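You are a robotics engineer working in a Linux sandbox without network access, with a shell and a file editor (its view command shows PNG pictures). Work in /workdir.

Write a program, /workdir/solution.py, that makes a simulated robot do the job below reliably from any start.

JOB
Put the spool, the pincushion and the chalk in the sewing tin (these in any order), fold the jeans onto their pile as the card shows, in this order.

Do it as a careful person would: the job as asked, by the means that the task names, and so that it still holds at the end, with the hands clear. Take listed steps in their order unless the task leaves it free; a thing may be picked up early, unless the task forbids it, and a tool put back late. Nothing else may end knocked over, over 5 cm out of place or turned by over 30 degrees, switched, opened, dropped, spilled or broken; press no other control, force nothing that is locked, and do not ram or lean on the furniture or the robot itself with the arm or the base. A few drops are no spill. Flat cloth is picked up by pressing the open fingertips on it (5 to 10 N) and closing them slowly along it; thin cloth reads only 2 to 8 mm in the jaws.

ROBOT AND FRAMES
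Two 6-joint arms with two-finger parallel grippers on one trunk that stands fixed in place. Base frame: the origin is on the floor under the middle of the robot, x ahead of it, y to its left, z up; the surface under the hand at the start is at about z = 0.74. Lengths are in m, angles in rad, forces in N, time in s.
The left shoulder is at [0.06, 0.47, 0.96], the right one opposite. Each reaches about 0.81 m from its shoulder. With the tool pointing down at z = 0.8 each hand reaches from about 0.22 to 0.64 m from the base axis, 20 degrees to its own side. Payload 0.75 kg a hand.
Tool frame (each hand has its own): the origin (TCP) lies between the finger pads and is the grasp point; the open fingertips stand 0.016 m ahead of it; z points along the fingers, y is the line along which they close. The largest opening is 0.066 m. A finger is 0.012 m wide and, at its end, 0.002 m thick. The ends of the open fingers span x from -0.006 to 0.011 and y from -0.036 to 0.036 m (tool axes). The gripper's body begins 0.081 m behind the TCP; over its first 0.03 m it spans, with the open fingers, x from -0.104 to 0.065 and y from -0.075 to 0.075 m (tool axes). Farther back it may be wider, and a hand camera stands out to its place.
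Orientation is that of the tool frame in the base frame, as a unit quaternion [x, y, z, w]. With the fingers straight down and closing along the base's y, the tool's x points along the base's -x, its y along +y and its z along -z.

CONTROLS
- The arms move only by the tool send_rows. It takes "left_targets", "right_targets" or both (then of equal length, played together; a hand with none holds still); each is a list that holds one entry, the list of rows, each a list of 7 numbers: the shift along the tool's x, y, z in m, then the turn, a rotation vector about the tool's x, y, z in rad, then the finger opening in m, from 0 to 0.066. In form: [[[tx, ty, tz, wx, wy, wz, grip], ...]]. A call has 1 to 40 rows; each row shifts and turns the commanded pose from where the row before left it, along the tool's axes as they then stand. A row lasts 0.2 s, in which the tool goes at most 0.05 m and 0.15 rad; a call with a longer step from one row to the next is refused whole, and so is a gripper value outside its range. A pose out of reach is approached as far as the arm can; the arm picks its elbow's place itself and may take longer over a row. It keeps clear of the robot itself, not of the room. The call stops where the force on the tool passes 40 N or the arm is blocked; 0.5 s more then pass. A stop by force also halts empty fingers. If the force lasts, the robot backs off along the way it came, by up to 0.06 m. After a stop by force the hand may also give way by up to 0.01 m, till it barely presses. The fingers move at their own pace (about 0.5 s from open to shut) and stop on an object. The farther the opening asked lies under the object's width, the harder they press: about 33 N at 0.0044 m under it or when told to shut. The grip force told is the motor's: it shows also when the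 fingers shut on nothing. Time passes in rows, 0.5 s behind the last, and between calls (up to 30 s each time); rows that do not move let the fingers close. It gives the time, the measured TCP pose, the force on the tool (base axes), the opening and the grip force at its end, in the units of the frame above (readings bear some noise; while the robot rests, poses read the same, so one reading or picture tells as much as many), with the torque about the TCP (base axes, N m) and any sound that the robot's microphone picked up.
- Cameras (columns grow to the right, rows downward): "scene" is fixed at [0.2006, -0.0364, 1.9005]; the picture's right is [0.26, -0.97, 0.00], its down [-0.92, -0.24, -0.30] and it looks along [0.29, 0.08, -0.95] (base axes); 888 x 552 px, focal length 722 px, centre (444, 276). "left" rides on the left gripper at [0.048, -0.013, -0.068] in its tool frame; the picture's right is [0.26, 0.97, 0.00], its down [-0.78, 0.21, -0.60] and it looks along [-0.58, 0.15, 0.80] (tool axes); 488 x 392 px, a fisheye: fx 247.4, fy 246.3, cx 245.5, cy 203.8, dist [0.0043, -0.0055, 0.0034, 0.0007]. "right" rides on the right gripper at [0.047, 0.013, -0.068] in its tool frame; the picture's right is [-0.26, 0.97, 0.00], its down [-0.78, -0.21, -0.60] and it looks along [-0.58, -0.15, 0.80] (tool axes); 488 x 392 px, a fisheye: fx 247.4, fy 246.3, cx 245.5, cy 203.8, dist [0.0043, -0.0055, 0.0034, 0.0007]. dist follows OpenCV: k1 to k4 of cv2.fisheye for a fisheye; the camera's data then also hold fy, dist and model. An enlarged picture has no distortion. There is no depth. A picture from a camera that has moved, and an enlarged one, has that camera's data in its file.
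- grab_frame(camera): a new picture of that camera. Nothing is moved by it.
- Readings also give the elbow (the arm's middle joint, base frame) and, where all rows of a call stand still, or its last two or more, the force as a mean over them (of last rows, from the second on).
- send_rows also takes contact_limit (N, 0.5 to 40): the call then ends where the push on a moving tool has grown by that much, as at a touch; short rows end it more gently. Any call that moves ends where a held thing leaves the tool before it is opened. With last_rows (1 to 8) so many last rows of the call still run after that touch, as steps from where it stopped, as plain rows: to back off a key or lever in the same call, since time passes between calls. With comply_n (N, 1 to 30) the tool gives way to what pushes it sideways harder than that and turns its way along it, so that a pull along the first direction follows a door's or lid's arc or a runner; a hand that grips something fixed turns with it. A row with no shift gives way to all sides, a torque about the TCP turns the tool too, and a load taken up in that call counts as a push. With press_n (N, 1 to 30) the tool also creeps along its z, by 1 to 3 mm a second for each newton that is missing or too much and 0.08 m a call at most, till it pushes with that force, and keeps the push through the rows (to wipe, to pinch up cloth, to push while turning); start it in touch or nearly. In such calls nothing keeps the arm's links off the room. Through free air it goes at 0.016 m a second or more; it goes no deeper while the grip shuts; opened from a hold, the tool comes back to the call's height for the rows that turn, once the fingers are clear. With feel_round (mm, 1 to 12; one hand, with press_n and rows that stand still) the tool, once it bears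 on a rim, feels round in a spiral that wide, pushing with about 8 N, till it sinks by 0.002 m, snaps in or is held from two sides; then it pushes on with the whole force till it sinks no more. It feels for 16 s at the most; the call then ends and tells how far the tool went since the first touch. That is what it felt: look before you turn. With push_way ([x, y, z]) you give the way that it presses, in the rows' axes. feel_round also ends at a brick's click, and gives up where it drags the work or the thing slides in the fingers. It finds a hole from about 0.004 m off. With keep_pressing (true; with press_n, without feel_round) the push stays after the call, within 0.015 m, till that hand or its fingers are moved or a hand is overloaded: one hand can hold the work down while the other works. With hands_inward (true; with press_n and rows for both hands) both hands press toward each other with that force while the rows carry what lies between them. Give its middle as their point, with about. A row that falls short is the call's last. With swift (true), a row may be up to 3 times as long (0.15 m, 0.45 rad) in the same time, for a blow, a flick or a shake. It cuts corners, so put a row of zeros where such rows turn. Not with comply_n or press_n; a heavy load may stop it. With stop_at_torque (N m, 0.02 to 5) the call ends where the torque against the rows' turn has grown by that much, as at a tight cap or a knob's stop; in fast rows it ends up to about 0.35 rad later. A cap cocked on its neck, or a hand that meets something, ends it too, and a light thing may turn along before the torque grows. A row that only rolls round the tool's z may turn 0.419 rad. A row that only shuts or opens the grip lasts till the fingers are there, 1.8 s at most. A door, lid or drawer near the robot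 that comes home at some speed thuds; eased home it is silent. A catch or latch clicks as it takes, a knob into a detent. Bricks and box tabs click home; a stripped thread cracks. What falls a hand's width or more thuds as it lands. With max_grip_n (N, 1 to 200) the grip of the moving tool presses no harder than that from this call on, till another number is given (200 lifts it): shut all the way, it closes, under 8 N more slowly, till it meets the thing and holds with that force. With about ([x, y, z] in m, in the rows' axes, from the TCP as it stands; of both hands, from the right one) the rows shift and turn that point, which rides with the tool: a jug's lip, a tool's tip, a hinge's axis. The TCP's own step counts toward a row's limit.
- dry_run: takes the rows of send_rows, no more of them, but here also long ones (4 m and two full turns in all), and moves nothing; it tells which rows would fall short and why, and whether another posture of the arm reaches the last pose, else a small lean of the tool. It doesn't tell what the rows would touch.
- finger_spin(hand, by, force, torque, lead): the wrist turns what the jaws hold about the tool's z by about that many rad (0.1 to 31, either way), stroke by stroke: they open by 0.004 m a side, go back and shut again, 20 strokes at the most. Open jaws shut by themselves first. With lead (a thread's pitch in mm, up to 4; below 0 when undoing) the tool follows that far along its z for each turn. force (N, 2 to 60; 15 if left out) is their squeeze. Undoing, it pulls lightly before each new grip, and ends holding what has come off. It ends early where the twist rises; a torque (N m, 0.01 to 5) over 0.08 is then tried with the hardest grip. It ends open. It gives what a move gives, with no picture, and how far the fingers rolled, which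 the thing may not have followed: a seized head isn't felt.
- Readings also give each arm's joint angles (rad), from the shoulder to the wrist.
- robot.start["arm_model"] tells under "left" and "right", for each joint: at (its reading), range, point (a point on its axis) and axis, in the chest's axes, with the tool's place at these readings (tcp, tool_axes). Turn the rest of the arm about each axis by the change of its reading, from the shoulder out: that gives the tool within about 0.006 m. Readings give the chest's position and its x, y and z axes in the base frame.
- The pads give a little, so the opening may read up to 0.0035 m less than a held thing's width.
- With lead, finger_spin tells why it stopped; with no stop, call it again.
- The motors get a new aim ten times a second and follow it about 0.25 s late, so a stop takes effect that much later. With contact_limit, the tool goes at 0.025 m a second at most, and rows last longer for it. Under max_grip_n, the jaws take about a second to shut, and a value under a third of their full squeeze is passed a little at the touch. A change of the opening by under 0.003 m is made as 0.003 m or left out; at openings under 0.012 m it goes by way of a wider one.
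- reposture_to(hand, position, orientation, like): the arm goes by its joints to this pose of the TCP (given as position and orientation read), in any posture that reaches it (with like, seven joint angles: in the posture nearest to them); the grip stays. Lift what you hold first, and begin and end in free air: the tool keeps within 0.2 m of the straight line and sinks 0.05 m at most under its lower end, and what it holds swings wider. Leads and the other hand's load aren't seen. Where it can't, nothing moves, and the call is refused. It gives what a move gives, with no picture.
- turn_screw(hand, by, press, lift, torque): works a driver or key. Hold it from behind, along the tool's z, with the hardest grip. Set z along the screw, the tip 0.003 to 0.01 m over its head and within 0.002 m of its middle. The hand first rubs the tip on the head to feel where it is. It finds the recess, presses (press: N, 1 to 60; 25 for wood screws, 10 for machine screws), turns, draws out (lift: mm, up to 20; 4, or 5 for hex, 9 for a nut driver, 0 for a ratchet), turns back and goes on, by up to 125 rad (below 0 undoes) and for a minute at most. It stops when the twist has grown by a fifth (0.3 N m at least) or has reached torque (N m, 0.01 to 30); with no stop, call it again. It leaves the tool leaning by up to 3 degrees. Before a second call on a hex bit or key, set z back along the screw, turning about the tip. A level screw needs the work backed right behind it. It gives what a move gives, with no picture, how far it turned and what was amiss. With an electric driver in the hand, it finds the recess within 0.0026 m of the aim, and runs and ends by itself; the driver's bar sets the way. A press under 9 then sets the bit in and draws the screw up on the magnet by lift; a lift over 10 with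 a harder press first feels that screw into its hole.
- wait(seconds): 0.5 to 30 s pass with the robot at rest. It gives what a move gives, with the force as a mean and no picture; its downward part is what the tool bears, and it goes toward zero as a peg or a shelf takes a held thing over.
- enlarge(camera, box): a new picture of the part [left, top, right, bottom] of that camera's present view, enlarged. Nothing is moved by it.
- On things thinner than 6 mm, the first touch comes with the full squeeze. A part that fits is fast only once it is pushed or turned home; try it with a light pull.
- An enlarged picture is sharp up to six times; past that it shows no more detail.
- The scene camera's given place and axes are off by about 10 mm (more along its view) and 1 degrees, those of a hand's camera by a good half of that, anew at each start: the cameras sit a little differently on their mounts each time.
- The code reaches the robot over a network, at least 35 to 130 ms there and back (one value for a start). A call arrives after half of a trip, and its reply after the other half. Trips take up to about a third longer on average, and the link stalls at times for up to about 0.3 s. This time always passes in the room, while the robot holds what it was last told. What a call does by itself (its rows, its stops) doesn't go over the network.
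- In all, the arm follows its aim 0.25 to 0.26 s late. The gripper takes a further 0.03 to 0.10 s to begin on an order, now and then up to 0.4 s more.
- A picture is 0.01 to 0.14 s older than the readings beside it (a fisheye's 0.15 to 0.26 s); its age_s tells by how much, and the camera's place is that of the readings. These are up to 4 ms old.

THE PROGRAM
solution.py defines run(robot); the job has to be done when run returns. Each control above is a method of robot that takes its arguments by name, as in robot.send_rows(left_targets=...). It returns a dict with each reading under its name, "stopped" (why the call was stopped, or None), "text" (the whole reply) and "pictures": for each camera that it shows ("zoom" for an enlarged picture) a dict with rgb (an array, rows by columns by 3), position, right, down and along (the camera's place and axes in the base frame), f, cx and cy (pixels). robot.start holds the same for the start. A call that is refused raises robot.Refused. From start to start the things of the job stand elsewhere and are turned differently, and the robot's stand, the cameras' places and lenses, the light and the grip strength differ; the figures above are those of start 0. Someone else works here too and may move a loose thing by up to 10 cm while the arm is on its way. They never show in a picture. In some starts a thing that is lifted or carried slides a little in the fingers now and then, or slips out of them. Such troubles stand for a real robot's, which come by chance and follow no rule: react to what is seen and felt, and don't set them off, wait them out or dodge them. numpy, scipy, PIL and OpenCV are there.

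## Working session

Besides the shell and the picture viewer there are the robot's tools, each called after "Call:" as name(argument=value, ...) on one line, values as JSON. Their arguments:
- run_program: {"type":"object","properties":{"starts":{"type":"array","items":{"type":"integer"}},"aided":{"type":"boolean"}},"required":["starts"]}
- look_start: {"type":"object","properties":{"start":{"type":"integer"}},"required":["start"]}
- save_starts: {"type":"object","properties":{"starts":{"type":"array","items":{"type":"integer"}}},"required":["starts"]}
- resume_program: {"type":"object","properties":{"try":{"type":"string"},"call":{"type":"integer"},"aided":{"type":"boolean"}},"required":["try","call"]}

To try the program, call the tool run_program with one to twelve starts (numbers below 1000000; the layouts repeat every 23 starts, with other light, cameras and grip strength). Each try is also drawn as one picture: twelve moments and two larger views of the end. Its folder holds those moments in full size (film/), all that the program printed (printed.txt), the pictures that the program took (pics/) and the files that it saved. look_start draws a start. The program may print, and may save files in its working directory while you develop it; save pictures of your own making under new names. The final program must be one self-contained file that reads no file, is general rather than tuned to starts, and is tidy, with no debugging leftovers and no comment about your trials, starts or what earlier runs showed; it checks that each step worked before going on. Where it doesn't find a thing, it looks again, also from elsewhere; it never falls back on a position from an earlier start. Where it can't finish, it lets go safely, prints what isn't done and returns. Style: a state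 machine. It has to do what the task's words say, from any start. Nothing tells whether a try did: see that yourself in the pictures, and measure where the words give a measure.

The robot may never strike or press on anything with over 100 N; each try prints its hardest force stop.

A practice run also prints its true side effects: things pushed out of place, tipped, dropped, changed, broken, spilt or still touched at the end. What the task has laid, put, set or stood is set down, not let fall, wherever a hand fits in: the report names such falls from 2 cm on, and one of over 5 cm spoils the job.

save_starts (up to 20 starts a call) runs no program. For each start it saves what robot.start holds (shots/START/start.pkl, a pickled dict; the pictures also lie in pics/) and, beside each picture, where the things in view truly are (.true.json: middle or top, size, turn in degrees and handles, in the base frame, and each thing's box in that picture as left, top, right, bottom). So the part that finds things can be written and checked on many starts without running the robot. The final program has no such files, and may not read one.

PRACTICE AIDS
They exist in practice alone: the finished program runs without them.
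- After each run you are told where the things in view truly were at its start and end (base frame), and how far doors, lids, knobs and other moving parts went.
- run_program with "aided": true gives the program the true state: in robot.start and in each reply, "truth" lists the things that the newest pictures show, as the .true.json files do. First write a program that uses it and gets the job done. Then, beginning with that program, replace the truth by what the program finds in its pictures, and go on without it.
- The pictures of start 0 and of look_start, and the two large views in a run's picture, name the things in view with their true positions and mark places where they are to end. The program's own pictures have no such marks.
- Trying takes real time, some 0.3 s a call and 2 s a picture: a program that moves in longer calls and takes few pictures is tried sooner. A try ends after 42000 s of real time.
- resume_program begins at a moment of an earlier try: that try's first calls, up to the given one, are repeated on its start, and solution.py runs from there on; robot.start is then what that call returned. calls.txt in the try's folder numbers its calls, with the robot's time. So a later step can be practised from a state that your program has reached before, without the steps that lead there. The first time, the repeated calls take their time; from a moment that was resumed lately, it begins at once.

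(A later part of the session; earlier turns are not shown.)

```bash
cd /workdir && cat dev/p4_things.py dev/p5_grasp.py dev/dbg.py build.py
```

```text
# ---------------------------------------------------------------- seeing the small things

def ramp(values, low, high):
    return np.clip((values - low) / (high - low), 0, 1)


def rings(*levels):
    """Points of a round body, from (radius, z) pairs."""
    circle = np.array([direction(angle) for angle in range(0, 360, 20)])
    return np.concatenate([at_height(radius * circle, z) for radius, z in levels])


def block(length, width, height, corner=0.0):
    rim = np.array([np.sign(direction(a)) * ([length / 2 - corner, width / 2 - corner]) + corner * direction(a)
                    for a in range(10, 360, 18)])
    return np.concatenate([at_height(rim, 0.0), at_height(rim, height)])


class Shape:
    """One way that a thing can rest: convex parts, each coloured or not, and the height to grip it at."""

    def __init__(self, parts, grip_height, is_round=False, rarity=0.0):
        self.parts, self.grip_height, self.is_round, self.rarity = parts, grip_height, is_round, rarity
        self.points = np.concatenate([points for points, _ in parts])
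        self.height, self.size = self.points[:, 2].max(), np.ptp(self.points, axis=0).max()

    def on_its_side(self):
        radius = self.points[:, 0].max()
        parts = [(points[:, ::-1] + [-self.height / 2, 0, radius], coloured) for points, coloured in self.parts]
        return Shape(parts, radius, rarity=0.12)


SPOOL = Shape([(rings((0.017, 0.0), (0.017, 0.004)), False), (rings((0.0155, 0.004), (0.0155, 0.036)), True),
               (rings((0.017, 0.036), (0.017, 0.04)), False)], 0.018, is_round=True)
CUSHION = Shape([(rings((0.024, 0.0), (0.024, 0.013)), False),
                 (rings((0.022, 0.013), (0.022, 0.019), (0.018, 0.027), (0.009, 0.033)), True)], 0.008, is_round=True)
SHAPES = {
    "spool": [SPOOL, SPOOL.on_its_side()],
    "chalk": [Shape([(block(0.05, 0.032, 0.02), True)], 0.01),
              Shape([(block(0.05, 0.02, 0.032), True)], 0.014, rarity=0.06),
              Shape([(block(0.032, 0.02, 0.05), True)], 0.02, rarity=0.06)],
    "pincushion": [CUSHION, CUSHION.on_its_side()],
    "tin": [Shape([(block(0.17, 0.115, 0.035, 0.012), True)], 0.0)],
}
COLOURS = {
    "spool": lambda red, yellow: ramp(yellow, 0.23, 0.33) * ramp(red, 0.02, 0.06) * ramp(red, 0.36, 0.28),
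    "chalk": lambda red, yellow: ramp(yellow, 0.06, 0.01) * ramp(red, 0.03, 0.07) * ramp(red, 0.36, 0.3),
    "pincushion": lambda red, yellow: ramp(red, -0.02, -0.08) * ramp(yellow, 0.01, 0.06),
    "tin": lambda red, yellow: ramp(red, 0.24, 0.32) * ramp(yellow, 0.22, 0.15),
}
THINGS = ("spool", "chalk", "pincushion")
TIN_INSIDE, TIN_FLOOR = np.array([0.082, 0.0545]), TABLE + 0.004
PILE_HALF, PILE_TOP = np.array([0.12, 0.093]), TABLE + 0.052


class Sighting:
    """A thing as it was seen: its shape, its frame, what it stands on and how well the picture fits."""

    def __init__(self, name, shape, frame, ground, fit=0.0):
        self.name, self.shape, self.frame, self.ground, self.fit = name, shape, frame, ground, fit
        self.place = frame.origin

    def carried(self, before, after):
        """The same thing, moved along with a frame."""
        frame = Frame(after.out(before.into(self.place)), self.frame.yaw + after.yaw - before.yaw)
        return Sighting(self.name, self.shape, frame, self.ground, self.fit)

    def outline(self):
        return self.frame.out(self.shape.points[:, :2])

    def width_along(self, degrees):
        return float(np.ptp(self.outline() @ direction(degrees)))

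    def drawn(self, view, window):
        """Its coloured part as the view would show it, within a window of the picture."""
        image = np.zeros(view.clear[window].shape, np.uint8)
        parts = [(np.c_[self.frame.out(points[:, :2]), points[:, 2] + self.ground], coloured)
                 for points, coloured in self.shape.parts]
        for points, coloured in sorted(parts, key=lambda part: -np.linalg.norm(part[0].mean(0) - view.place)):
            pixels = view.project(points) - [window[1].start, window[0].start]
            cv2.fillConvexPoly(image, cv2.convexHull(np.round(pixels * 8).astype(np.int32)), int(coloured), shift=3)
        return (image > 0) & view.clear[window]


def contrast(view, blob, window):
    """How sharply a patch's colour ends at its rim: a thing's does, a gleam's doesn't."""
    inner = blob & ~ndimage.binary_erosion(blob, iterations=4)
    outer = ndimage.binary_dilation(blob, iterations=4) & ~ndimage.binary_dilation(blob) & view.clear[window]
    if not outer.any():
        return 0.0
    return np.hypot(*[np.median(hue[window][inner]) - np.median(hue[window][outer]) for hue in (view.redness, view.yellowness)])


def fit_blob(view, name, blob, window, ground_at, known):
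    """The resting pose of the thing whose picture matches this patch of its colour best.

    A sighting that is `known` stays if it matches nearly as well.
    """
    centre = lambda mask: np.argwhere(mask).mean(0)[::-1] + [window[1].start, window[0].start]
    middle, best_of = centre(blob), lambda sightings: max(sightings, key=lambda s: s.fit)

    def rated(shape, place, yaw, ground):
        sighting = Sighting(name, shape, Frame(place, yaw), ground)
        drawn = sighting.drawn(view, window)
        sighting.fit = (drawn & blob).sum() / (drawn | blob).sum() - shape.rarity
        return sighting, drawn

    def centred(shape, yaw, ground):
        level = ground + shape.height / 2
        place = view.onto(middle, level)
        for _ in range(3):
            sighting, drawn = rated(shape, place, yaw, ground)
            if drawn.any():
                place = place + view.onto(middle, level) - view.onto(centre(drawn), level)
        return sighting

    def polished(best):
        steps = np.r_[np.eye(3), -np.eye(3)] * [1, 1, 0 if best.shape.is_round else 500]
        for size in np.tile(np.geomspace(0.35 * best.shape.size, 0.001, 9), 2):
            best = best_of([best] + [rated(best.shape, best.frame.out(size * step[:2]), best.frame.yaw + size * step[2],
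                                           best.ground)[0] for step in steps])
        return best

    found = []
    for shape in SHAPES[name]:
        ground = ground_at(view, middle, shape.height / 2)
        yaws = [0] if shape.is_round else range(0, 360 if name == "pincushion" else 180, 15)
        starts = sorted((centred(shape, yaw, ground) for yaw in yaws), key=lambda s: s.fit)
        found += [polished(start) for start in starts[-3 if name == "tin" else -1:]]
    best = best_of(found)
    if known and rated(known.shape, known.place, known.frame.yaw, known.ground)[0].fit > max(0.7, best.fit - 0.06):
        return known
    best.fit *= ramp(contrast(view, blob, window), 0.04, 0.11)
    return best


def spot(view, name, ground_at, farthest=0.6, known=None):
    """The best sighting of a thing in a view, or None."""
    mask = (COLOURS[name](view.redness, view.yellowness) > 0.5) & view.clear & (view.light > 25)
    labels = ndimage.label(ndimage.binary_opening(mask))[0]
    found = []
    for label, box in enumerate(ndimage.find_objects(labels), 1):
        pixels = np.argwhere(labels[box] == label)[:, ::-1] + [box[1].start, box[0].start]
        place = view.onto(pixels.mean(0), TABLE + 0.015)
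        distance = np.linalg.norm(at_height(place, TABLE) - view.place)
        span = SHAPES[name][0].size / distance * view.focal[0]
        on_table = 0.15 < place[0] < 0.86 and abs(place[1]) < 0.8 and distance < farthest
        if not on_table or not max(12, 0.06 * span ** 2) < len(pixels) < 2.5 * span ** 2:
            continue
        window = tuple(slice(max(0, int(side.start - span)), int(side.stop + span)) for side in box)
        blob = ndimage.binary_fill_holes(labels[window] == label)
        if name == "tin":
            hull = cv2.convexHull((pixels - [window[1].start, window[0].start]).astype(np.int32))
            blob = (cv2.fillConvexPoly(blob.astype(np.uint8), hull, 1) > 0) & view.clear[window]
        found.append(fit_blob(view, name, blob, window, ground_at, known))
    best = max(found, key=lambda s: s.fit, default=None)
    return best if best is not None and best.fit > 0.4 else None


# ---------------------------------------------------------------- handling the small things

SQUEEZE = 12
CARRYING = TABLE + 0.08
# Points of the open hand that come near the table, in the tool frame: fingers, camera and body.
HAND_POINTS = np.array([(x, y * side, z) for side in (-1, 1) for x, y, z in (
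    (0.002, 0.036, 0.016), (0.002, 0.044, -0.005), (0.002, 0.052, -0.025), (0.06, 0.02, -0.06), (0.065, 0.075, -0.081))])


def distance_to(outline, point):
    """How far a point lies outside an outline; below zero inside it."""
    return -cv2.pointPolygonTest(np.float32(outline), (float(point[0]), float(point[1])), True)


def rectangle(frame, half):
    return frame.out(np.array([(-1, -1), (1, -1), (1, 1), (-1, 1)]) * half)


def crowding(tip, axes, obstacles):
    """By how much the open hand lacks room among the obstacles, each (outline, top)."""
    points = tip + (HAND_POINTS - TIP) @ axes.T
    return max([0.012 - distance_to(outline, point) for outline, top in obstacles
                for point in points if point[2] < top + 0.004] + [0.0])


def staging(arm, point, z=TABLE + 0.15):
    """A place between the shoulder and the point, from which the hand goes out to it past the card."""
    point = np.asarray(point)[:2]
    return at_height(point - direction(arm.outward(point)) * max(0.0, point[0] - 0.53), z)


class Grasp:
    """A hold on a small thing with level jaws, leaned along the camera's heading as the reach needs."""

    def __init__(self, arm, thing, obstacles, least_lean=0):
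        self.side, self.thing = arm.side, thing
        self.clearance = 0.004 if thing.ground < TABLE + 0.005 else 0.006
        outward = arm.outward(thing.place)
        turns = range(-90, 91, 10) if thing.shape.is_round else wrap(thing.frame.yaw - outward + np.arange(0, 360, 90))
        choices = []
        for yaw in (outward + t for t in turns if abs(t) < 100 and thing.width_along(outward + t + 90) < 0.056):
            for lean in range(least_lean, 46, 2):
                tip, axes = self.pose(thing.place, thing.ground, yaw, lean)
                if arm.reaches(tip + at_height(0.012 * direction(outward), 0.01), axes):
                    cost = lean + 0.15 * abs(yaw - outward) + 1000 * thing.width_along(yaw + 90)
                    choices.append((cost + 3000 * crowding(tip, axes, obstacles), yaw, lean))
                    break
        if not choices:
            raise Failed(f"the {thing.name} is out of the {arm.side} arm's reach")
        _, self.yaw, self.lean = min(choices)
        self.tip, self.axes = self.pose(thing.place, thing.ground, self.yaw, self.lean)
        self.width, self.length = thing.width_along(self.yaw + 90), thing.width_along(self.yaw)
        self.in_hand = None

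    def pose(self, place, ground, yaw, lean):
        """The hand's pose while the held thing rests at this place."""
        ahead = (self.thing.shape.grip_height - self.clearance) * np.tan(np.radians(lean))
        return at_height(place + ahead * direction(yaw), ground + self.clearance), pointing_down(yaw, lean, yaw)

    def hover(self):
        return self.tip + at_height(-0.03 * direction(self.yaw), 0.075), self.axes

    def close(self, body):
        """Shut the fingers gently and note how the thing sits in them; tell whether it is there."""
        body.grip(self.side, 0.0, max_grip_n=SQUEEZE)
        tip, axes = body.pose(self.side)
        points = np.c_[self.thing.outline(), self.thing.shape.points[:, 2] + self.thing.ground]
        middle = points.mean(0)
        self.in_hand = (middle + 1.25 * (points - middle) - tip) @ axes
        return self.holds(body)

    def look(self, body):
        """The hand's picture without the held thing."""
        view = body.look(self.side)
        tip, axes = body.pose(self.side)
        view.hide(tip + self.in_hand @ axes.T)
        return view

    def holds(self, body):
        return abs(body.width(self.side) - self.width) < 0.011


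def lean_needed(arm, place):
    """How far the fingers must lean outward to touch the table at this place."""
    yaw = arm.outward(place)
    tip = at_height(place + 0.015 * direction(yaw), TABLE + 0.01)
    return next((lean for lean in range(0, 46, 2) if arm.reaches(tip, pointing_down(yaw, lean, yaw))), 46)


def free_place(tin, inside, length, still_to_come):
    """Where in the tin a thing goes, along its frame: at the far end of the longest free stretch."""
    spans = sorted((x.min(), x.max()) for x in (tin.into(thing.outline())[:, 0] for thing in inside))
    ends = np.r_[-TIN_INSIDE[0], np.ravel(spans), TIN_INSIDE[0]].reshape(-1, 2)
    near, far = max(ends, key=lambda stretch: stretch[1] - stretch[0])
    gap = (far - near - length - 0.049 * still_to_come) / (still_to_come + 2)
    return tin.out((max(far - np.clip(gap, 0.006, 0.012) - length / 2, (near + far) / 2), 0.0))


import pickle, time, traceback
np.set_printoptions(precision=4, suppress=True, linewidth=170)
LOG = open('log.txt', 'w'); PICS = []
def say(*a): print(*a, file=LOG, flush=True)
class Tap:
    def __init__(s, robot): s.robot = robot; s.start = robot.start; s.Refused = robot.Refused; s.truth = robot.start.get('truth', []); s.t0 = time.time(); s.known = {t['name']: t for t in s.truth if 'centre' in t}; s.pile = None
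    def __getattr__(s, name):
        def call(**kw):
            r = getattr(s.robot, name)(**kw)
            if 'truth' in r:
                s.truth = r['truth']; s.known.update({t['name']: t for t in s.truth if 'centre' in t})
                for t in s.truth:
                    if t['name'] == 'folded jeans' and t['centre'][2] > 0.77: s.pile = t
            if name == 'send_rows':
                extra = [l[:220] for l in r['text'].split('\n') if l and not l.startswith(('stops so far', 'clock', 'left_', 'right_', 'chest', 'truth', 'left joints', 'right joints'))]
                if r['stopped'] or extra: say('      !', str(r['stopped'])[:150], extra)
            return r
        return call
def show(b, tag, sides=SIDES, J=None):
    for h in sides:
        p, R = b.pose(h); q = p if J is None else np.r_[J.into(p), p[2]]
        say(f"{tag:9s} t={b.reply['clock']:.1f}/{time.time()-b.robot.t0:.0f} {h[0]} {q} z={np.round(R[:,2],2)} F={b.reply[h+'_ft_force']} w={b.width(h)} g={b.reply[h+'_grip_force']}")
def truth(b, tag, J=None):
    for t in b.robot.truth:
        if t['name'] == 'blue jeans':
            c = np.array(t['own_corners'] + [t['neck'], t['centre']])
            if J is not None: c[:, :2] = J.into(c)
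            c[:, 2] -= TABLE
            say(f'{tag:9s} JEANS', np.round(c * 1000).astype(int).tolist(), 'top', t['top_z'], 'open', t['lies_open'])
def keep(tag, v):
    PICS.append((tag, dict(rgb=v.rgb, place=v.place, axes=v.axes, focal=v.focal, centre=v.centre, fisheye=v.fisheye, clear=np.packbits(v.clear), joints=v.joints)))
    return v
def zoom(b, tag, point, size=0.25):
    v = View(b.robot.start['pictures']['scene']) if not hasattr(b, 'sv') else b.sv
    if b.scene_pose is not None: v.place, v.axes = b.scene_pose
    c = v.project(np.array(point, float)); r = size / np.linalg.norm(v.place - point) * v.focal[0]
    box = [int(np.clip(c[0] - r, 0, 850)), int(np.clip(c[1] - r * .62, 0, 520)), int(np.clip(c[0] + r, 30, 888)), int(np.clip(c[1] + r * .62, 30, 552))]
    z = View(b.robot.enlarge(camera='scene', box=box)['pictures']['zoom']); z.place, z.axes = v.place, v.axes
    return keep(tag, z)
def dump(**extra): pickle.dump((PICS, extra), open('pics.pkl', 'wb'))
def variant(robot): return KEYS.get(tuple(np.round(robot.start['pictures']['scene']['position'], 2)), 0)
def dev_calibrated(job, views, share):
    for h in SIDES:
        for i, v in enumerate(views[h]): keep(f'cal{i}{h[0]}', v)
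    say('calibrated', share, job.jeans.origin, job.jeans.yaw); truth(job.body, 'start', job.jeans)
def seen_truth(b, s):
    t = b.robot.known.get('sewing tin' if s.name == 'tin' else s.name)
    e = '' if t is None else f"err {np.round((s.place - t['centre'][:2]) * 1000)} dyaw {wrap(s.frame.yaw - t['yaw'] + 90 * (s.name == 'tin'), 180):.0f} true z {t['centre'][2]} tilt {t['tilt']}"
    say(f'   saw {s.name} {np.round(s.place, 3)} yaw {s.frame.yaw:.0f} g {s.ground:.3f} fit {s.fit:.2f} shape {SHAPES[s.name].index(s.shape)}', e)
def pile_truth(job, size):
    t = job.body.robot.pile
    say('   pile', job.pile.origin, round(job.pile.yaw, 1), size, '' if t is None else ('true', np.round(job.pile.into(np.array(t['centre'])), 4), round(t['yaw'] + 90 - job.pile.yaw, 1)))
def dev_end(job):
    f = lambda F: None if F is None else (F.origin, F.yaw)
    say('END', job.left_to_do, dict(job.tries)); dump(J=f(job.jeans), P=f(job.pile), cal={h: (a.errors, a.mount) for h, a in job.arms.items()})
"""usage: build.py final | build.py dev [start,start,...] [NAME=value ...]  (concatenates the dev parts into solution.py)"""
import sys, pickle, glob, re, os, numpy as np
src=''.join(open(f).read() for f in sorted(glob.glob('dev/p[0-9]*.py')))
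if sys.argv[1]=='final':
    src=''.join(l for l in src.splitlines(True) if not l.rstrip().endswith('#D'))
    assert not re.search(r'\b(keep|say|show|truth|zoom)\(',src), re.findall(r'.*\b(?:keep|say|show|truth|zoom)\(.*',src)
else:
    keys={}; extra='STOP_AT=None\n'
    for a in sys.argv[2:]:
        if '=' in a: extra+=a+'\n'; continue
        for i,n in enumerate(a.split(',')):
            s=pickle.load(open(f'shots/{n}/start.pkl','rb')); keys[tuple(float(x) for x in np.round(s['pictures']['scene']['position'],2))]=i
    src+=open('dev/dbg.py').read()+f'KEYS={keys}\n'+extra
compile(src,'solution.py','exec'); open('solution.py','w').write(src)
```

```bash
cd /workdir && sed -n 1,290p dev/p6_job.py
```

```text
# ---------------------------------------------------------------- the job

class Job:
    """The state machine. Each state does one step, checks it and gives the state that comes next."""

    def __init__(self, robot):
        self.body = Body(robot)
        self.arms = self.body.arms
        self.tries = Counter()
        self.left_to_do = [*THINGS, "jeans"]
        self.seen = {}                  # the last sighting of the tin and of each small thing
        self.jeans = self.pile = None   # frames
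        self.name = self.grasp = None   # the small thing in hand
        self.ends = None                # of the folded jeans: the one at the right, the one at the left
        self.bundle = self.size = self.hold = None

    def run(self):
        state = self.calibrate
        while state is not None:
            say(f"== {state.__name__} {self.name} t={self.body.reply['clock']:.0f}")  #D
            if state.__name__ == STOP_AT: return self.park()  #D
            state = state()

    def attempt(self, step, limit):
        """Count a try at a step; give the number of earlier ones."""
        self.tries[step] += 1
        if self.tries[step] > limit:
            raise Failed(f"could not {step}")
        return self.tries[step] - 1

    # ------------------------------------------------ looking about

    def survey(self, shift=0.0):
        body, views = self.body, {side: [] for side in SIDES}
        body.move({side: (at_height(body.pose(side)[0], 0.99),) for side in SIDES})
        for tip, *stance in SURVEY:
            poses = {side: survey_pose(side, np.add(tip, (0, 0, shift)), *stance) for side in SIDES}
            for side, view in body.look_from(poses).items():
                views[side].append(view)
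        return views

    def withdraw(self, *sides):
        """Lift the hands straight up, then take them to their own sides, out of each other's way."""
        body = self.body
        paths = {}
        for side in sides:
            tip = body.pose(side)[0]
            stops = [(at_height(tip, max(tip[2], TABLE + 0.13)),), (staging(self.arms[side], tip, TABLE + 0.2),),
                     (np.array([0.34, 0.44 * OUTWARD[side], 0.99]), pointing_down(), OPEN)]
            paths[side] = body.route(side, stops, step=0.044)
        body.follow(paths)

    def ground_at(self, view, pixel, height):
        """The level that a thing stands on, seen at this pixel so high above it."""
        grounds = [(rectangle(self.pile, PILE_HALF), PILE_TOP), (self.jeans.out(SPREAD), TABLE + 0.008)]
        if "tin" in self.seen:
            grounds.append((rectangle(self.seen["tin"].frame, TIN_INSIDE), TIN_FLOOR))
        return next((z for outline, z in grounds if distance_to(outline, view.onto(pixel, z + height)) < 0), TABLE)

    def sight(self, name, views, farthest=0.6, known=None):
        """Note the best sighting of a thing in these views, and give it; None if they don't show it."""
        ground_at = (lambda *_: TABLE) if name == "tin" else self.ground_at
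        found = [spot(view, name, ground_at, farthest, known) for view in views]
        found = [(s.fit - 0.5 * np.linalg.norm(at_height(s.place, TABLE) - view.place), s) for s, view in zip(found, views) if s]
        if not found:
            say('   no', name)  #D
            return None
        self.seen[name] = max(found, key=lambda pair: pair[0])[1]
        seen_truth(self.body, self.seen[name])  #D
        return self.seen[name]

    def search(self, name):
        """Find a thing that isn't where it was, by turns with the fixed camera and from all round."""
        self.seen.pop(name, None)
        self.withdraw(*SIDES)
        while name not in self.seen:
            earlier = self.attempt(f"find the {name}", 8)
            if earlier % 2 == 0:
                view = self.body.look("scene")
                keep('search', view)  #D
                self.sight(name, [view], farthest=2.0)
            else:
                self.sight(name, sum(self.survey(0.01 * earlier).values(), []))
                self.withdraw(*SIDES)

    def in_tin(self, name):
        return name in self.seen and (np.abs(self.seen["tin"].frame.into(self.seen[name].place)) < TIN_INSIDE).all()

    def obstacles(self, but):
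        others = [(cv2.convexHull(np.float32(s.outline()))[:, 0], s.ground + s.shape.height)
                  for name, s in self.seen.items() if name != but]
        return others + [(rectangle(self.pile, PILE_HALF), PILE_TOP), (self.jeans.out(SPREAD), TABLE + 0.009)]

    def calibrate(self):
        views = self.survey(0.02 * self.attempt("find the spread jeans", 3))
        self.jeans, share = calibrate_arms(list(self.arms.values()), views)
        dev_calibrated(self, views, share)  #D
        if share < 0.45:
            return self.calibrate
        self.body.scene_pose = calibrate_scene(View(self.body.robot.start["pictures"]["scene"]), self.jeans)
        beyond_hems = Frame(self.jeans.out((-0.03, -0.22)), self.jeans.yaw)
        box = Footprint(views["right"], beyond_hems, (0.28, 0.21), [PILE_TOP - 0.01],
                        lambda local: local[..., 1] < 0.15).box(np.arange(-45, 45))
        if box is None:
            return self.calibrate
        self.pile = box[0]
        pile_truth(self, box[1])  #D
        for name in ("tin", *THINGS):
            self.sight(name, views["left"] + views["right"])
        self.withdraw(*SIDES)
        return self.check_tin

    # ------------------------------------------------ the sewing things

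    def hand_for(self, name):
        place = self.seen[name].place
        return "left" if lean_needed(self.arms["left"], place) <= max(30, lean_needed(self.arms["right"], place)) else "right"

    def choose_thing(self):
        waiting = [name for name in THINGS if name in self.left_to_do]
        for name in waiting:
            if name not in self.seen:
                self.search(name)
        shoulder = self.arms["left"].shoulder[:2]
        self.name = min(waiting, key=lambda name: np.linalg.norm(self.seen[name].place - shoulder))
        return self.check_tin if self.in_tin(self.name) else self.approach_thing

    def handover_place(self):
        """The place on the bare table between the legs that both arms reach best."""
        places = self.jeans.out([(0.0, v) for v in np.arange(0.12, 0.33, 0.02)])
        return min(places, key=lambda place: max(lean_needed(self.arms["left"], place) + 6, lean_needed(self.arms["right"], place)))

    def plan_grasp(self):
        side = self.hand_for(self.name)
        least_lean = lean_needed(self.arms[side], self.handover_place()) if side == "right" else 0
        return Grasp(self.arms[side], self.seen[self.name], self.obstacles(but=self.name), least_lean)

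    def approach_thing(self):
        """Hover over the thing until a fresh look finds it where the hand is set to take it."""
        body, name = self.body, self.name
        self.attempt(f"take hold of the {name}", 16)
        grasp = self.plan_grasp()
        side, (tip, axes) = grasp.side, grasp.hover()
        other = SIDES[side == "left"]
        if abs(body.pose(other)[0][1]) < 0.3:
            self.withdraw(other)
        if np.linalg.norm(body.pose(side)[0] - tip) > 0.15:
            body.move({side: (staging(self.arms[side], tip), axes, OPEN)}, step=0.044)
        view = body.look_from({side: (tip, axes)})[side]
        keep('hover', view); show(body, 'hover', [side])  #D
        if not self.sight(name, [view]):
            self.search(name)
            return self.choose_thing
        self.grasp = self.plan_grasp()
        if self.in_tin(name):
            return self.check_tin
        steady = self.grasp.side == side and np.linalg.norm(self.grasp.tip - grasp.tip) < 0.02
        return self.take_thing if steady and abs(self.grasp.yaw - grasp.yaw) < 25 else self.approach_thing

    def take_thing(self):
        body, grasp, side = self.body, self.grasp, self.grasp.side
        over = grasp.tip + (grasp.thing.shape.height + 0.012) * UP
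        body.move({side: (over, grasp.axes, OPEN)}, step=0.025)
        body.settle(side, over, grasp.axes)
        blocked = body.move({side: (grasp.tip, grasp.axes)}, step=0.015) or body.pose(side)[0][2] > grasp.tip[2] + 0.008
        show(body, 'down', [side]); say('   aim', grasp.tip, 'yaw', round(grasp.yaw), 'lean', grasp.lean, 'width', round(grasp.width, 3), 'blocked', blocked)  #D
        if not blocked:
            body.settle(side, grasp.tip, grasp.axes)
            show(body, 'settled', [side]); keep('down', body.look(side))  #D
            if grasp.close(body):
                show(body, 'shut', [side]); seen_truth(body, grasp.thing)  #D
                return self.stow_thing if side == "left" else self.pass_thing
            body.grip(side, OPEN)
        body.move({side: (at_height(body.pose(side)[0], over[2] + 0.02),)}, step=0.025)
        return self.approach_thing

    def carry(self, place, axes, z=CARRYING):
        """Lift the held thing and bring it over this place; tell whether it is still held."""
        body, side = self.body, self.grasp.side
        start = body.pose(side)[0]
        lift = max(CARRYING, self.grasp.tip[2] + 0.03)
        stops = [(at_height(start, lift),), (staging(self.arms[side], start, lift),), (at_height(place, max(z, lift)), axes)]
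        path = body.route(side, stops, step=0.03)
        stopped = body.follow({side: path + path[-1:] * 2})
        show(body, 'carried', [side])  #D
        return not stopped and self.grasp.holds(body)

    def set_down(self, tip, axes):
        """Lower the held thing till it rests and let go of it; tell whether it got down there."""
        body, side = self.body, self.grasp.side
        for height in (0.05, 0.012):
            if body.move({side: (tip + height * UP, axes)}, step=0.018) or not self.grasp.holds(body):
                return False
            body.settle(side, at_height(tip, body.pose(side)[0][2]), axes)
            show(body, 'lowered', [side])  #D
        body.follow({side: body.line(side, rows=6)}, press_n=6, push_way=[float(x) for x in -axes[2]])
        show(body, 'touched', [side]); say('   aim', tip); keep('touched', body.look(side)); say('   true', body.robot.known[self.name] if body.robot.known else '')  #D
        if body.pose(side)[0][2] > tip[2] + 0.014:
            return False
        self.release()
        return True

    def release(self):
        body, side = self.body, self.grasp.side
        body.grip(side, min(OPEN, body.width(side) + 0.014))
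        tip, axes = body.pose(side)
        body.follow({side: body.route(side, [(tip - 0.03 * axes[:, 2],), (at_height(tip - 0.03 * axes[:, 2], CARRYING),)], step=0.02)})

    def after_mishap(self, again):
        """Where a carried thing didn't get down: the same step again, or a search if it is gone."""
        if self.grasp.holds(self.body):
            return again
        self.search(self.name)
        return self.choose_thing

    def pass_thing(self):
        """Set the thing down where the left hand can take it."""
        grasp = self.grasp
        self.attempt(f"pass the {self.name} to the left hand", 5)
        place = self.handover_place()
        yaw = self.arms["right"].outward(place)
        tip, axes = grasp.pose(place, TABLE, yaw, grasp.lean)
        if not (self.carry(tip, axes) and self.set_down(tip, axes)):
            return self.after_mishap(self.pass_thing)
        self.seen[self.name] = grasp.thing.carried(Frame(grasp.thing.place, grasp.yaw), Frame(place, yaw))
        return self.approach_thing

    def tin_frame(self):
        """The tin's frame, heading along its length away from the robot."""
        frame = self.seen["tin"].frame
        return Frame(frame.origin, wrap(frame.yaw + 30, 180) - 30)

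    def tin_stayed(self, view):
        """Whether the view shows the tin where it was seen before; if not, note its new place."""
        tin, before = self.seen["tin"], self.tin_frame()
        found = self.sight("tin", [view], known=tin) or self.sight("tin", [self.body.look("scene")], farthest=2.0)
        if found is tin:
            return True
        for name in set(THINGS) - set(self.left_to_do):
            self.seen[name] = self.seen[name].carried(before, self.tin_frame())
        return False

    def stow_thing(self):
        """Bring the thing over the tin, see that this hasn't moved and set the thing down in its free part."""
        grasp, tin = self.grasp, self.tin_frame()
        self.attempt(f"put the {self.name} in the tin", 8)
        lean = min(grasp.lean, max(26, grasp.lean - 12))
        if not self.carry(tin.out((-0.035 - 0.001 * lean, 0.0)), pointing_down(tin.yaw, lean, tin.yaw), CARRYING + 0.02):
            return self.after_mishap(self.stow_thing)
        view = grasp.look(self.body)
        keep('tin', view)  #D
        if not self.tin_stayed(view):
            return self.stow_thing
        stowed = [self.seen[name] for name in THINGS if name not in self.left_to_do]
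        place = free_place(tin, stowed, grasp.length, len(THINGS) - len(stowed) - 1)
        say('   slot', tin.into(place), [(s.name, tin.into(s.place)) for s in stowed])  #D
        if not self.set_down(*grasp.pose(place, TIN_FLOOR, tin.yaw, lean)):
            return self.after_mishap(self.stow_thing)
        self.seen[self.name] = grasp.thing.carried(Frame(grasp.thing.place, grasp.yaw), Frame(place, tin.yaw))
        return self.check_tin

    def check_tin(self):
        """Look into the tin from above and note which of the things are in it."""
        self.attempt("get all three things into the tin", 14)
        if "tin" not in self.seen:
            self.search("tin")
        tin = self.tin_frame()
        del self.seen["tin"]
        views = [self.body.look_from({"left": self.body.above("left", tin.out(aim), 0.25, tin.yaw)})["left"]
                 for aim in ((-0.01, -0.05), (0.03, 0.0))]
        for v in views: keep('check', v)  #D
        if not self.sight("tin", views[1:]) or np.linalg.norm(self.seen["tin"].place - tin.origin) > 0.03:
            return self.check_tin
        for name in THINGS:
            if not self.sight(name, views, farthest=0.35) and self.in_tin(name):
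                del self.seen[name]
        self.left_to_do = [name for name in THINGS if not self.in_tin(name)] + ["jeans"]
        return self.choose_thing if len(self.left_to_do) > 1 else self.find_jeans

    # ------------------------------------------------ folding

    def look_down(self, places, height=0.24, yaw=None):
        """A picture from above {side: place} with each of these hands."""
        yaw = self.jeans.yaw if yaw is None else yaw
        return self.body.look_from({side: self.body.above(side, place, height, yaw) for side, place in places.items()})

    def find_jeans(self):
        """See where the spread jeans lie now."""
```

```bash
cd /workdir && sed -n 290,560p dev/p6_job.py
```

```text
        """See where the spread jeans lie now."""
        height = 0.26 + 0.02 * self.attempt("find the jeans spread out", 5)
        views = []
        for u in (-0.06, 0.08):
            views += self.look_down({"left": self.jeans.out((u, 0.55)), "right": self.jeans.out((u, 0.1))}, height).values()
        jeans, share = find_spread(views, self.jeans)
        say('   spread', self.jeans.into(jeans.origin), round(jeans.yaw - self.jeans.yaw, 1), round(share, 2)); [keep('spread', v) for v in views]  #D
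        if share < 0.6:
            return self.find_jeans
        self.jeans = jeans
        return self.fold_legs

    def fold_legs(self):
        """Take the far leg at hip and hem and lay it on the near one."""
        body, jeans = self.body, self.jeans
        press = 6 + 2 * self.attempt("lay one leg on the other", 3)
        holds = [Pinch(self.arms["left"], jeans.out((outer_edge(0.55), 0.55)), jeans.yaw + 195, 90, 0.028, 3, 0.008),
                 Pinch(self.arms["right"], jeans.out((outer_edge(0.03), 0.03)), jeans.yaw + 180, -90, 0.025, 3, 0.008)]
        if pinch(body, holds, press):
            body.follow({hold.side: self.raise_leg(hold) for hold in holds})
        show(body, 'Lapex'); truth(body, 'Lapex', jeans)  #D
        if not has_cloth(body, holds):
            put_back(body, holds)
            return self.find_jeans
        body.follow({hold.side: self.lower_leg(hold) for hold in holds})
        show(body, 'Ldown', J=jeans)  #D
        let_go(body, {side: direction(jeans.yaw + 180) for side in SIDES})
        self.ends = jeans.out((-0.135, 0.0)), jeans.out((-0.063, LENGTH))
        return self.find_ends

    def raise_leg(self, hold):
        """The path from the far leg's outer seam to above the jeans' centre line."""
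        u, v = self.jeans.into(hold.held)
        top = 0.75 if hold.side == "left" else 0.62
        profile = [(share, TABLE + 0.008 + rise * u) for share, rise in ((0.2, 0.38), (0.55, top), (1, top))]
        axes = pointing_down(self.jeans.yaw - 90 * OUTWARD[hold.side])
        path = arc(self.body, hold.side, self.jeans.out((0.03 * u, v)), profile, axes, rows=6)
        return path + path[-1:]

    def lower_leg(self, hold):
        """The path on to the near leg's outer seam, where the hand's camera now sees it."""
        u, v = self.jeans.into(hold.held)
        at_hip = hold.side == "left"
        view = self.body.look(hold.side)
        shift = near_seam_shift(view, self.jeans, v)
        end = self.jeans.out((shift - u + (0.004 if at_hip else -0.010), v + (0.003 if at_hip else -0.003)))
        end[0] = max(end[0], NEAREST)
        keep('Lapex' + hold.side[0], view); say('   shift', hold.side, round(shift, 4), 'held', u, v, 'aim', self.jeans.into(end))  #D
        twist = 15 * at_hip + hold.twist * np.clip((end[0] - NEAREST - 0.008) / 0.04, 0, 1)
        profile = [(0.4, TABLE + 0.008 + (0.55 if at_hip else 0.44) * u), (0.75, TABLE + 0.008 + 0.28 * u), (1, TABLE + 0.02)]
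        return arc(self.body, hold.side, end, profile, pointing_down(self.jeans.yaw - 90 * OUTWARD[hold.side] - twist), rows=6)

    def see_end(self, view, place, outward):
        """The middle of the end of the folded jeans near this place, and whether that is sure.

        If it isn't, the place given is the one to look at next.
        """
        frame = Frame(place, outward)
        end = Footprint([view], frame, (0.09, 0.13), [TABLE + 0.01], lambda local: local[..., 0] < -0.02).end()
        keep('end', view); say('   end', outward > 0, 'expected', place, 'found', end and (frame.into(end[0]), round(end[1] - outward, 1), round(end[2], 3)))  #D
        if end is None:
            return frame.out((-0.08, 0.0)), False
        return end[0], abs(frame.into(end[0])[0]) < 0.07

    def find_ends(self):
        """See where the two ends of the folded jeans lie; their distance tells what to do next."""
        self.attempt("see both ends of the jeans", 16)
        views = self.look_down({"right": self.ends[0], "left": self.ends[1]})
        (right, right_sure), (left, left_sure) = (self.see_end(views[side], place, self.jeans.yaw + 90 * OUTWARD[side])
                                                  for side, place in zip(("right", "left"), self.ends))
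        self.ends = right, left
        length = (left - right) @ self.jeans.axes[:, 1]
        say('   length', round(length, 3)); zoom(self.body, 'ends', at_height((left + right) / 2, 0.76), 0.1 + length * 0.45); truth(self.body, 'ends', self.jeans)  #D
        if not (right_sure and left_sure):
            return self.find_ends
        if length > 0.56:
            return self.fold_hems
        if length > 0.38:
            return self.fold_waist
        raise Failed("the jeans do not lie as they were folded")

    def room_at_waist(self, waist):
        return distance_to(rectangle(self.seen["tin"].frame, TIN_INSIDE + 0.003), waist)

    def pull_for_reach(self, side, place, way):
        """How far the jeans must be drawn along `way` for this hand to reach a place on them nearly upright."""
        pulls = np.arange(0.0, 0.16, 0.005)
        return next((pull for pull in pulls if lean_needed(self.arms[side], place + pull * way) <= 10), pulls[-1])

    def fold_hems(self):
        """Fold the hems over to the middle. On the way, draw the jeans off the tin and into reach."""
        body, (hem, waist) = self.body, self.ends
        earlier = self.attempt("fold the hems over", 4)
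        strip = Frame(waist, heading(waist - hem) - heading((0.072, LENGTH)))
        along = strip.axes[:, 1]
        tilt = np.interp(distance_to(rectangle(self.pile, PILE_HALF), hem), (0.045, 0.075), (8, 16))
        hold = Pinch(self.arms["right"], hem, strip.yaw + 90, -90, 0.038 + 0.002 * earlier, tilt, 0.012)
        if pinch(body, [hold], 10):
            body.move({"right": (at_height(hold.held + 0.01 * along, TABLE + 0.06),)}, step=0.03)
        show(body, 'Hlift', ['right'])  #D
        if body.width("right") < (0.003 if earlier < 2 else 0.001):
            put_back(body, [hold])
            return self.find_ends
        landing = np.array([-0.05, -0.272 - (hold.held - hem) @ along])
        back = 0.0
        for _ in range(3):
            pull = max(0.066 - self.room_at_waist(strip.origin), self.pull_for_reach("right", strip.out(landing), -along))
            say('   pull', round(pull, 3), 'room', round(self.room_at_waist(strip.origin), 3))  #D
            if pull < 0.005 and back > 0:
                break
            back = min(0.09, back + max(pull, 0.0) + 0.006)
            body.follow({"right": body.line("right", at_height(hold.held - back * along, TABLE + 0.085), step=0.02),
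                         "left": body.line("left", *body.above("left", strip.origin, yaw=strip.yaw))})
            strip = Frame(self.see_end(body.look("left"), strip.origin, strip.yaw + 90)[0], strip.yaw)
        body.move({"right": (at_height(hold.held + (0.068 - back) * along, TABLE + 0.12), pointing_down(strip.yaw))}, step=0.03)
        profile = [(0.3, TABLE + 0.125), (0.55, TABLE + 0.095), (0.8, TABLE + 0.055), (1, TABLE + 0.028)]
        body.follow({"right": arc(body, "right", strip.out(landing), profile, pointing_down(strip.yaw))})
        show(body, 'Hdown', ['right'], strip); say('   aim', landing)  #D
        let_go(body, {"right": along})
        self.ends = strip.out((-0.057, -0.465)), strip.origin
        return self.find_ends

    def fold_waist(self):
        """Fold the waistband over until it is flush with the fold at the other end."""
        body, (fold, waist) = self.body, self.ends
        earlier = self.attempt("fold the waistband over", 4)
        strip = Frame(fold, heading(waist - fold) - heading((0.057, 0.468)))
        along = strip.axes[:, 1]
        tilt, depth = ((24, 0.040), (27, 0.036), (22, 0.044), (25, 0.040))[earlier]
        tilt = np.interp(self.room_at_waist(waist), (0.035, 0.06), (16, tilt))
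        hold = Pinch(self.arms["left"], waist, strip.yaw - 90, 90, depth, tilt, 0.012)
        if pinch(body, [hold], 9):
            body.move({"left": (at_height(hold.held - 0.015 * along, TABLE + 0.07),)}, step=0.03)
        show(body, 'Wlift', ['left']); say('   room', self.room_at_waist(waist), 'tilt', tilt); keep('Wlift', body.look('left'))  #D
        if not (0.0035 < body.width("left") < 0.008 or earlier == 3 and has_cloth(body, [hold])):
            put_back(body, [hold])
            return self.find_ends
        landing = np.array([0.05, (waist - hold.held) @ along - 0.02])
        pull = self.pull_for_reach("left", strip.out(landing), along)
        stops = [(at_height(hold.held + (pull - 0.025 if pull else -0.05) * along, TABLE + 0.125),),
                 (at_height(hold.held + (pull - 0.1 if pull else -0.125) * along, TABLE + 0.175), pointing_down(strip.yaw))]
        watch = body.line("right", *body.above("right", fold + (pull - 0.01) * along, yaw=strip.yaw))
        body.follow({"left": body.route("left", stops, step=0.03), "right": watch + watch[-1:]})
        strip = Frame(self.see_end(body.look("right"), fold + pull * along, strip.yaw - 90)[0], strip.yaw)
        show(body, 'Wtop', ['left']); say('   pull', pull); zoom(body, 'Wtop', at_height(strip.out((0, 0.2)), 0.78), 0.3)  #D
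        profile = [(0.35, TABLE + 0.175), (0.6, TABLE + 0.125), (0.82, TABLE + 0.07), (1, TABLE + 0.037)]
        body.follow({"left": arc(body, "left", strip.out(landing), profile, pointing_down(strip.yaw)),
                     "right": body.line("right", at_height(strip.out((0.0, -0.3)), TABLE + 0.2), pointing_down())})
        show(body, 'Wdown', ['left'], strip); say('   aim', landing)  #D
        let_go(body, {"left": -along})
        self.bundle = Frame(strip.out((0.025, 0.115)), strip.yaw - 90)
        return self.measure_bundle

    # ------------------------------------------------ onto the pile

    def measure_bundle(self):
        """Measure the folded jeans; their frame heads toward the waistband."""
        body, guess = self.body, self.bundle
        self.attempt("measure the folded jeans", 6)
        body.move({"left": body.above("left", guess.out((-0.125, 0.0)), yaw=guess.yaw + 90)})
        views = []
        for across in (0.105, -0.035):
            places = {"left": guess.out((-0.125, across)), "right": guess.out((0.125, across))}
            views += self.look_down(places, yaw=guess.yaw + 90).values()
        levels = TABLE + np.array([0.008, 0.02, 0.032])
        box = Footprint(views, guess, (0.2, 0.15), levels, lambda local: np.abs(local).max(-1) < 0.08).box()
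        if box is None:
            raise Failed("the folded jeans are not where they were laid")
        self.bundle, self.size = box
        [keep('bundle', v) for v in views]; say('   bundle', guess.into(self.bundle.origin), round(self.bundle.yaw - guess.yaw, 1), self.size); truth(body, 'bundle', self.bundle)  #D
        if self.size[0] > 0.3:
            self.ends = guess.out((0.115, -0.025)), guess.out((-0.35, 0.03))
            return self.find_ends
        if np.linalg.norm(self.bundle.origin - guess.origin) > 0.05:
            return self.measure_bundle
        self.withdraw("left")
        zoom(body, 'bundlez', at_height(self.bundle.origin, 0.76), 0.2)  #D
        return self.measure_pile

    def outline_at_pile(self, levels):
        """The denim at the pile's place, seen from above each of its corners."""
        aims = ((0.15, 0.09), (0.15, -0.09), (-0.05, -0.09), (-0.05, 0.09))
        views = [self.look_down({"right": self.pile.out(aim)}, 0.32, self.pile.yaw)["right"] for aim in aims]
        [keep('pile', v) for v in views]  #D
        return Footprint(views, self.pile, (0.24, 0.21), levels, lambda local: np.abs(local).max(-1) < 0.08)

    def measure_pile(self):
        self.attempt("measure the pile", 6)
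        box = self.outline_at_pile([PILE_TOP - 0.03, PILE_TOP - 0.008]).box(np.arange(-30, 30, 0.5))
        if box is None:
            raise Failed("the pile is not where it was")
        moved = np.linalg.norm(box[0].origin - self.pile.origin)
        self.pile = box[0]
        pile_truth(self, box[1])  #D
        return self.measure_pile if moved > 0.035 else self.take_bundle

    def take_bundle(self):
        """Pinch all layers at the waistband, and see how much of the bundle lies beyond the fingers."""
        body, bundle = self.body, self.bundle
        earlier = self.attempt("take up the folded jeans", 4)
        tilt, depth = ((33, 0.043), (26, 0.05), (38, 0.042), (30, 0.047))[earlier]
        hold = Pinch(self.arms["right"], bundle.out((self.size[0] / 2, -0.002)), bundle.yaw + 180, -90, depth, tilt, 0.03)
        pinch(body, [hold], 10)
        if body.width("right") < (0.0115 if earlier < 3 else 0.006):
            put_back(body, [hold])
            return self.measure_bundle
        tail = bundle.out((-self.size[0] / 2, 0.0))
        view = self.look_down({"left": tail}, yaw=bundle.yaw + 90)["left"]
        seen, sure = self.see_end(view, tail, bundle.yaw + 180)
        self.hold, self.place_in_bundle = hold, bundle.into(hold.held)
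        say('   held in bundle', self.place_in_bundle, 'tip', bundle.into(body.pose('right')[0]), 'tail moved', bundle.into(seen) - bundle.into(tail))  #D
        self.withdraw("left")
        return self.lay_bundle

    def lay_bundle(self):
        """Lift the bundle till it hangs, and drape it over the pile from the near edge to the far one."""
        body, hold, pile = self.body, self.hold, self.pile
        along, across = self.place_in_bundle + (0.010, 0.0)
        axes = pointing_down(pile.yaw + 90)
        lifting = [(at_height(hold.held + 0.03 * hold.way, TABLE + 0.1),),
                   (at_height(hold.held + 0.08 * hold.way, TABLE + 0.21), pointing_down(self.bundle.yaw + 90)),
                   (at_height(hold.held + 0.03 * hold.way, TABLE + 0.28),)]
        carrying = [(at_height(pile.out((-0.09, 0.15)), PILE_TOP + 0.248), axes),
                    (at_height(pile.out((along - 0.193, across + 0.014)), PILE_TOP + 0.23), axes)]
        body.follow({"right": body.route("right", lifting + carrying, step=0.035)})
        show(body, 'Bover', ['right'], pile); zoom(body, 'Bover', at_height(pile.origin, 0.9), 0.25); truth(body, 'Bover', pile)  #D
        draping = [(at_height(pile.out((along - back, across + side)), PILE_TOP + rise), axes) for back, side, rise in (
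            (0.188, 0.014, 0.193), (0.158, 0.012, 0.183), (0.108, 0.006, 0.158), (0.058, 0.0, 0.113), (0.023, -0.004, 0.068),
            (0.0, -0.006, 0.026))]
        body.follow({"right": body.route("right", draping, step=0.03)})
        show(body, 'Bdown', ['right'], pile); say('   aim', along, across)  #D
        let_go(body, {"right": pile.axes[:, 0]}, 0.07)
        return self.check_pile

    def check_pile(self):
        footprint = self.outline_at_pile(PILE_TOP + np.array([0.008, 0.023, 0.038]))
        frame, size = footprint.box([0])
        say('   final box', self.pile.into(frame.origin), size)  #D
        self.body.move({'right': ([0.45, -0.12, 0.97], pointing_down(0))}); zoom(self.body, 'finalz', at_height(self.pile.origin, 0.8), 0.2); truth(self.body, 'final', self.pile)  #D
        self.left_to_do.remove("jeans")
        return self.park

    # ------------------------------------------------ the end

    def park(self):
        self.withdraw(*SIDES)

    def let_go_safely(self):
        """Lower whatever is held onto what lies under it, open the fingers and withdraw."""
        body = self.body
        for side in SIDES:
            if self.arms[side].grip == 0.0:
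                down = [float(x) for x in -body.pose(side)[1][2]]
                for _ in range(4):
                    body.follow({side: body.line(side, rows=20)}, press_n=5, push_way=down)
                body.grip(side, OPEN)
        self.park()


def run(robot):
    robot = Tap(robot)  #D
    job = Job(robot)
    try:
        job.run()
    except (Failed, robot.Refused) as trouble:
        say('FAILED', traceback.format_exc())  #D
        print(f"Stopped: {trouble}. Not done: {', '.join(job.left_to_do)}.")
        job.let_go_safely()
    except Exception: say('FAILED', traceback.format_exc())  #D
    finally: dev_end(job)  #D
```

View /workdir/start0/pics/000_scene.png

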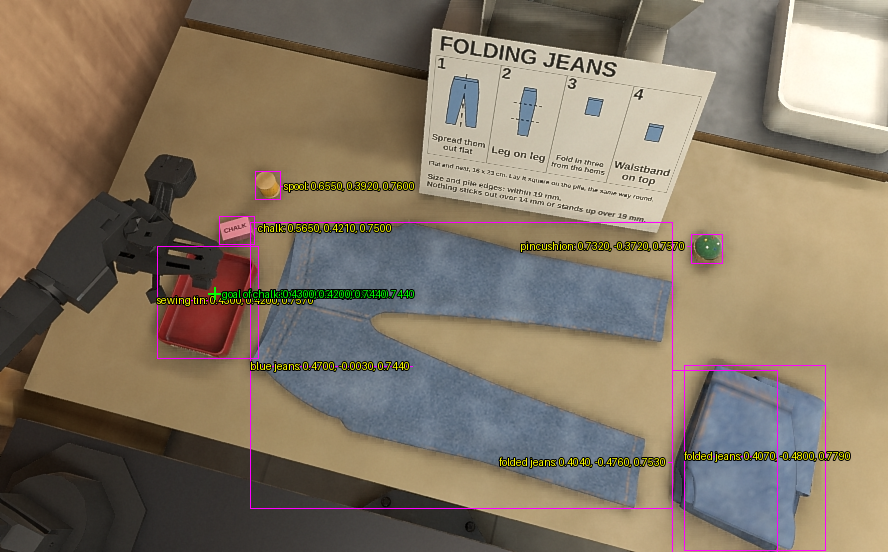

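```bash
cd /workdir && ls runs | tail -40 | tr '\n' ' '; cat tmp/down.py; python3 tmp/down.py 014
```

```text
010_start18 010_start20 010_start4 010_start5 010_start7 010_start8 011_start1 011_start10 011_start11 011_start13 011_start16 011_start18 011_start20 011_start4 011_start5 011_start7 011_start8 011_start9 012_start0 012_start9 013_start0 013_start14 013_start18 013_start2 013_start21 013_start5 013_start7 013_start9 014_start0 014_start1 014_start10 014_start11 014_start14 014_start16 014_start20 014_start22 014_start3 014_start7 014_start8 014_start9 import sys,re,ast,glob
for f in sorted(glob.glob(f'/workdir/runs/{sys.argv[1]}_start*/log.txt')):
    L=open(f).read().split('\n'); out=[]
    z=lambda l:float(re.search(r'\[([^\]]*)\]',l).group(1).split()[2])
    for i,l in enumerate(L):
        if l.startswith('shut'): g=z(l)
        if l.startswith('touched'):
            t=ast.literal_eval(L[i+2].strip()[5:]); aim=z(L[i+1]); rest=t['centre'][2]-t['size'][2]/2-(aim-0.004)
            out.append(f"{t['name'][:2]} grip{(g-.744)*1e3:+.0f} low{(z(L[i-1])-aim)*1e3:+.0f} touch{(z(l)-aim)*1e3:+.0f} gap{rest*1e3:+.0f} Fz{re.search(r'F=.[^,]*,[^,]*,([^]]*)',l).group(1)}")
    print(f.split('/')[3],' | '.join(out))
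014_start0 ch grip-1 low+7 touch-1 gap+0 Fz 11.5 | sp grip-0 low+12 touch-0 gap+0 Fz 10.4 | pi grip-2 low+11 touch-1 gap+0 Fz 8.4 | pi grip+2 low+9 touch+3 gap+0 Fz 8.0
014_start1 sp grip-0 low+11 touch-2 gap+0 Fz 9.7 | ch grip-5 low+10 touch-4 gap+0 Fz 8.2 | pi grip-3 low+12 touch-3 gap+0 Fz 6.2 | pi grip+5 low+11 touch+5 gap+0 Fz 10.0
014_start10 sp grip+1 low+6 touch-1 gap+0 Fz 9.0 | ch grip+1 low+10 touch+1 gap+0 Fz 11.1 | pi grip-4 low+8 touch+1 gap+6 Fz 2.6 | pi grip-5 low+11 touch+1 gap+4 Fz 2.6
014_start11 sp grip-5 low+10 touch-5 gap+0 Fz 7.9 | ch grip-2 low+9 touch-2 gap+0 Fz 15.2 | pi grip-4 low+4 touch-4 gap+0 Fz 9.8 | pi grip-4 low+11 touch-2 gap+0 Fz 10.8
014_start14 ch grip-4 low+9 touch-3 gap+0 Fz 12.5 | sp grip-3 low+7 touch-2 gap+0 Fz 15.5 | pi grip+1 low+11 touch-1 gap+0 Fz 10.1 | pi grip+3 low+9 touch+2 gap+0 Fz 8.3
014_start16 sp grip-1 low+7 touch-1 gap+0 Fz 10.5 | ch grip+3 low+12 touch+0 gap+0 Fz 15.3 | pi grip-3 low+4 touch-3 gap+0 Fz 7.4 | pi grip-4 low+7 touch-2 gap+0 Fz 20.5
014_start20 ch grip+1 low+10 touch+0 gap+0 Fz 11.6 | sp grip+2 low+12 touch+1 gap+0 Fz 8.2 | pi grip-5 low+11 touch-5 gap+0 Fz 5.9 | pi grip+4 low+7 touch+4 gap+0 Fz 5.4
014_start22 ch grip+4 low+5 touch+4 gap+0 Fz 10.2 | sp grip-3 low+9 touch-4 gap+0 Fz 12.7 | pi grip+4 low+10 touch+5 gap+0 Fz 10.3 | pi grip-4 low+11 touch+3 gap+5 Fz 3.5
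014_start3 ch grip-1 low+10 touch+2 gap+4 Fz 2.2 | sp grip-3 low+9 touch+1 gap+3 Fz 3.3 | pi grip-3 low+9 touch-2 gap+0 Fz 7.1 | pi grip-1 low+6 touch-0 gap+0 Fz 9.2
014_start7 sp grip-0 low+8 touch+0 gap+0 Fz 12.6 | ch grip-4 low+10 touch-4 gap+0 Fz 7.9 | pi grip-1 low+5 touch-0 gap+0 Fz 10.7 | pi grip-1 low+10 touch+9 gap+10 Fz 7.9
014_start8 sp grip-4 low+6 touch-4 gap+0 Fz 7.1 | ch grip+1 low+12 touch+1 gap+0 Fz 15.5 | pi grip+0 low+5 touch+4 gap+0 Fz 8.7 | pi grip-4 low+11 touch+0 gap+3 Fz 2.4
014_start9 ch grip-0 low+12 touch+0 gap+0 Fz 13.2 | sp grip-2 low+11 touch+6 gap+6 Fz 10.2
```

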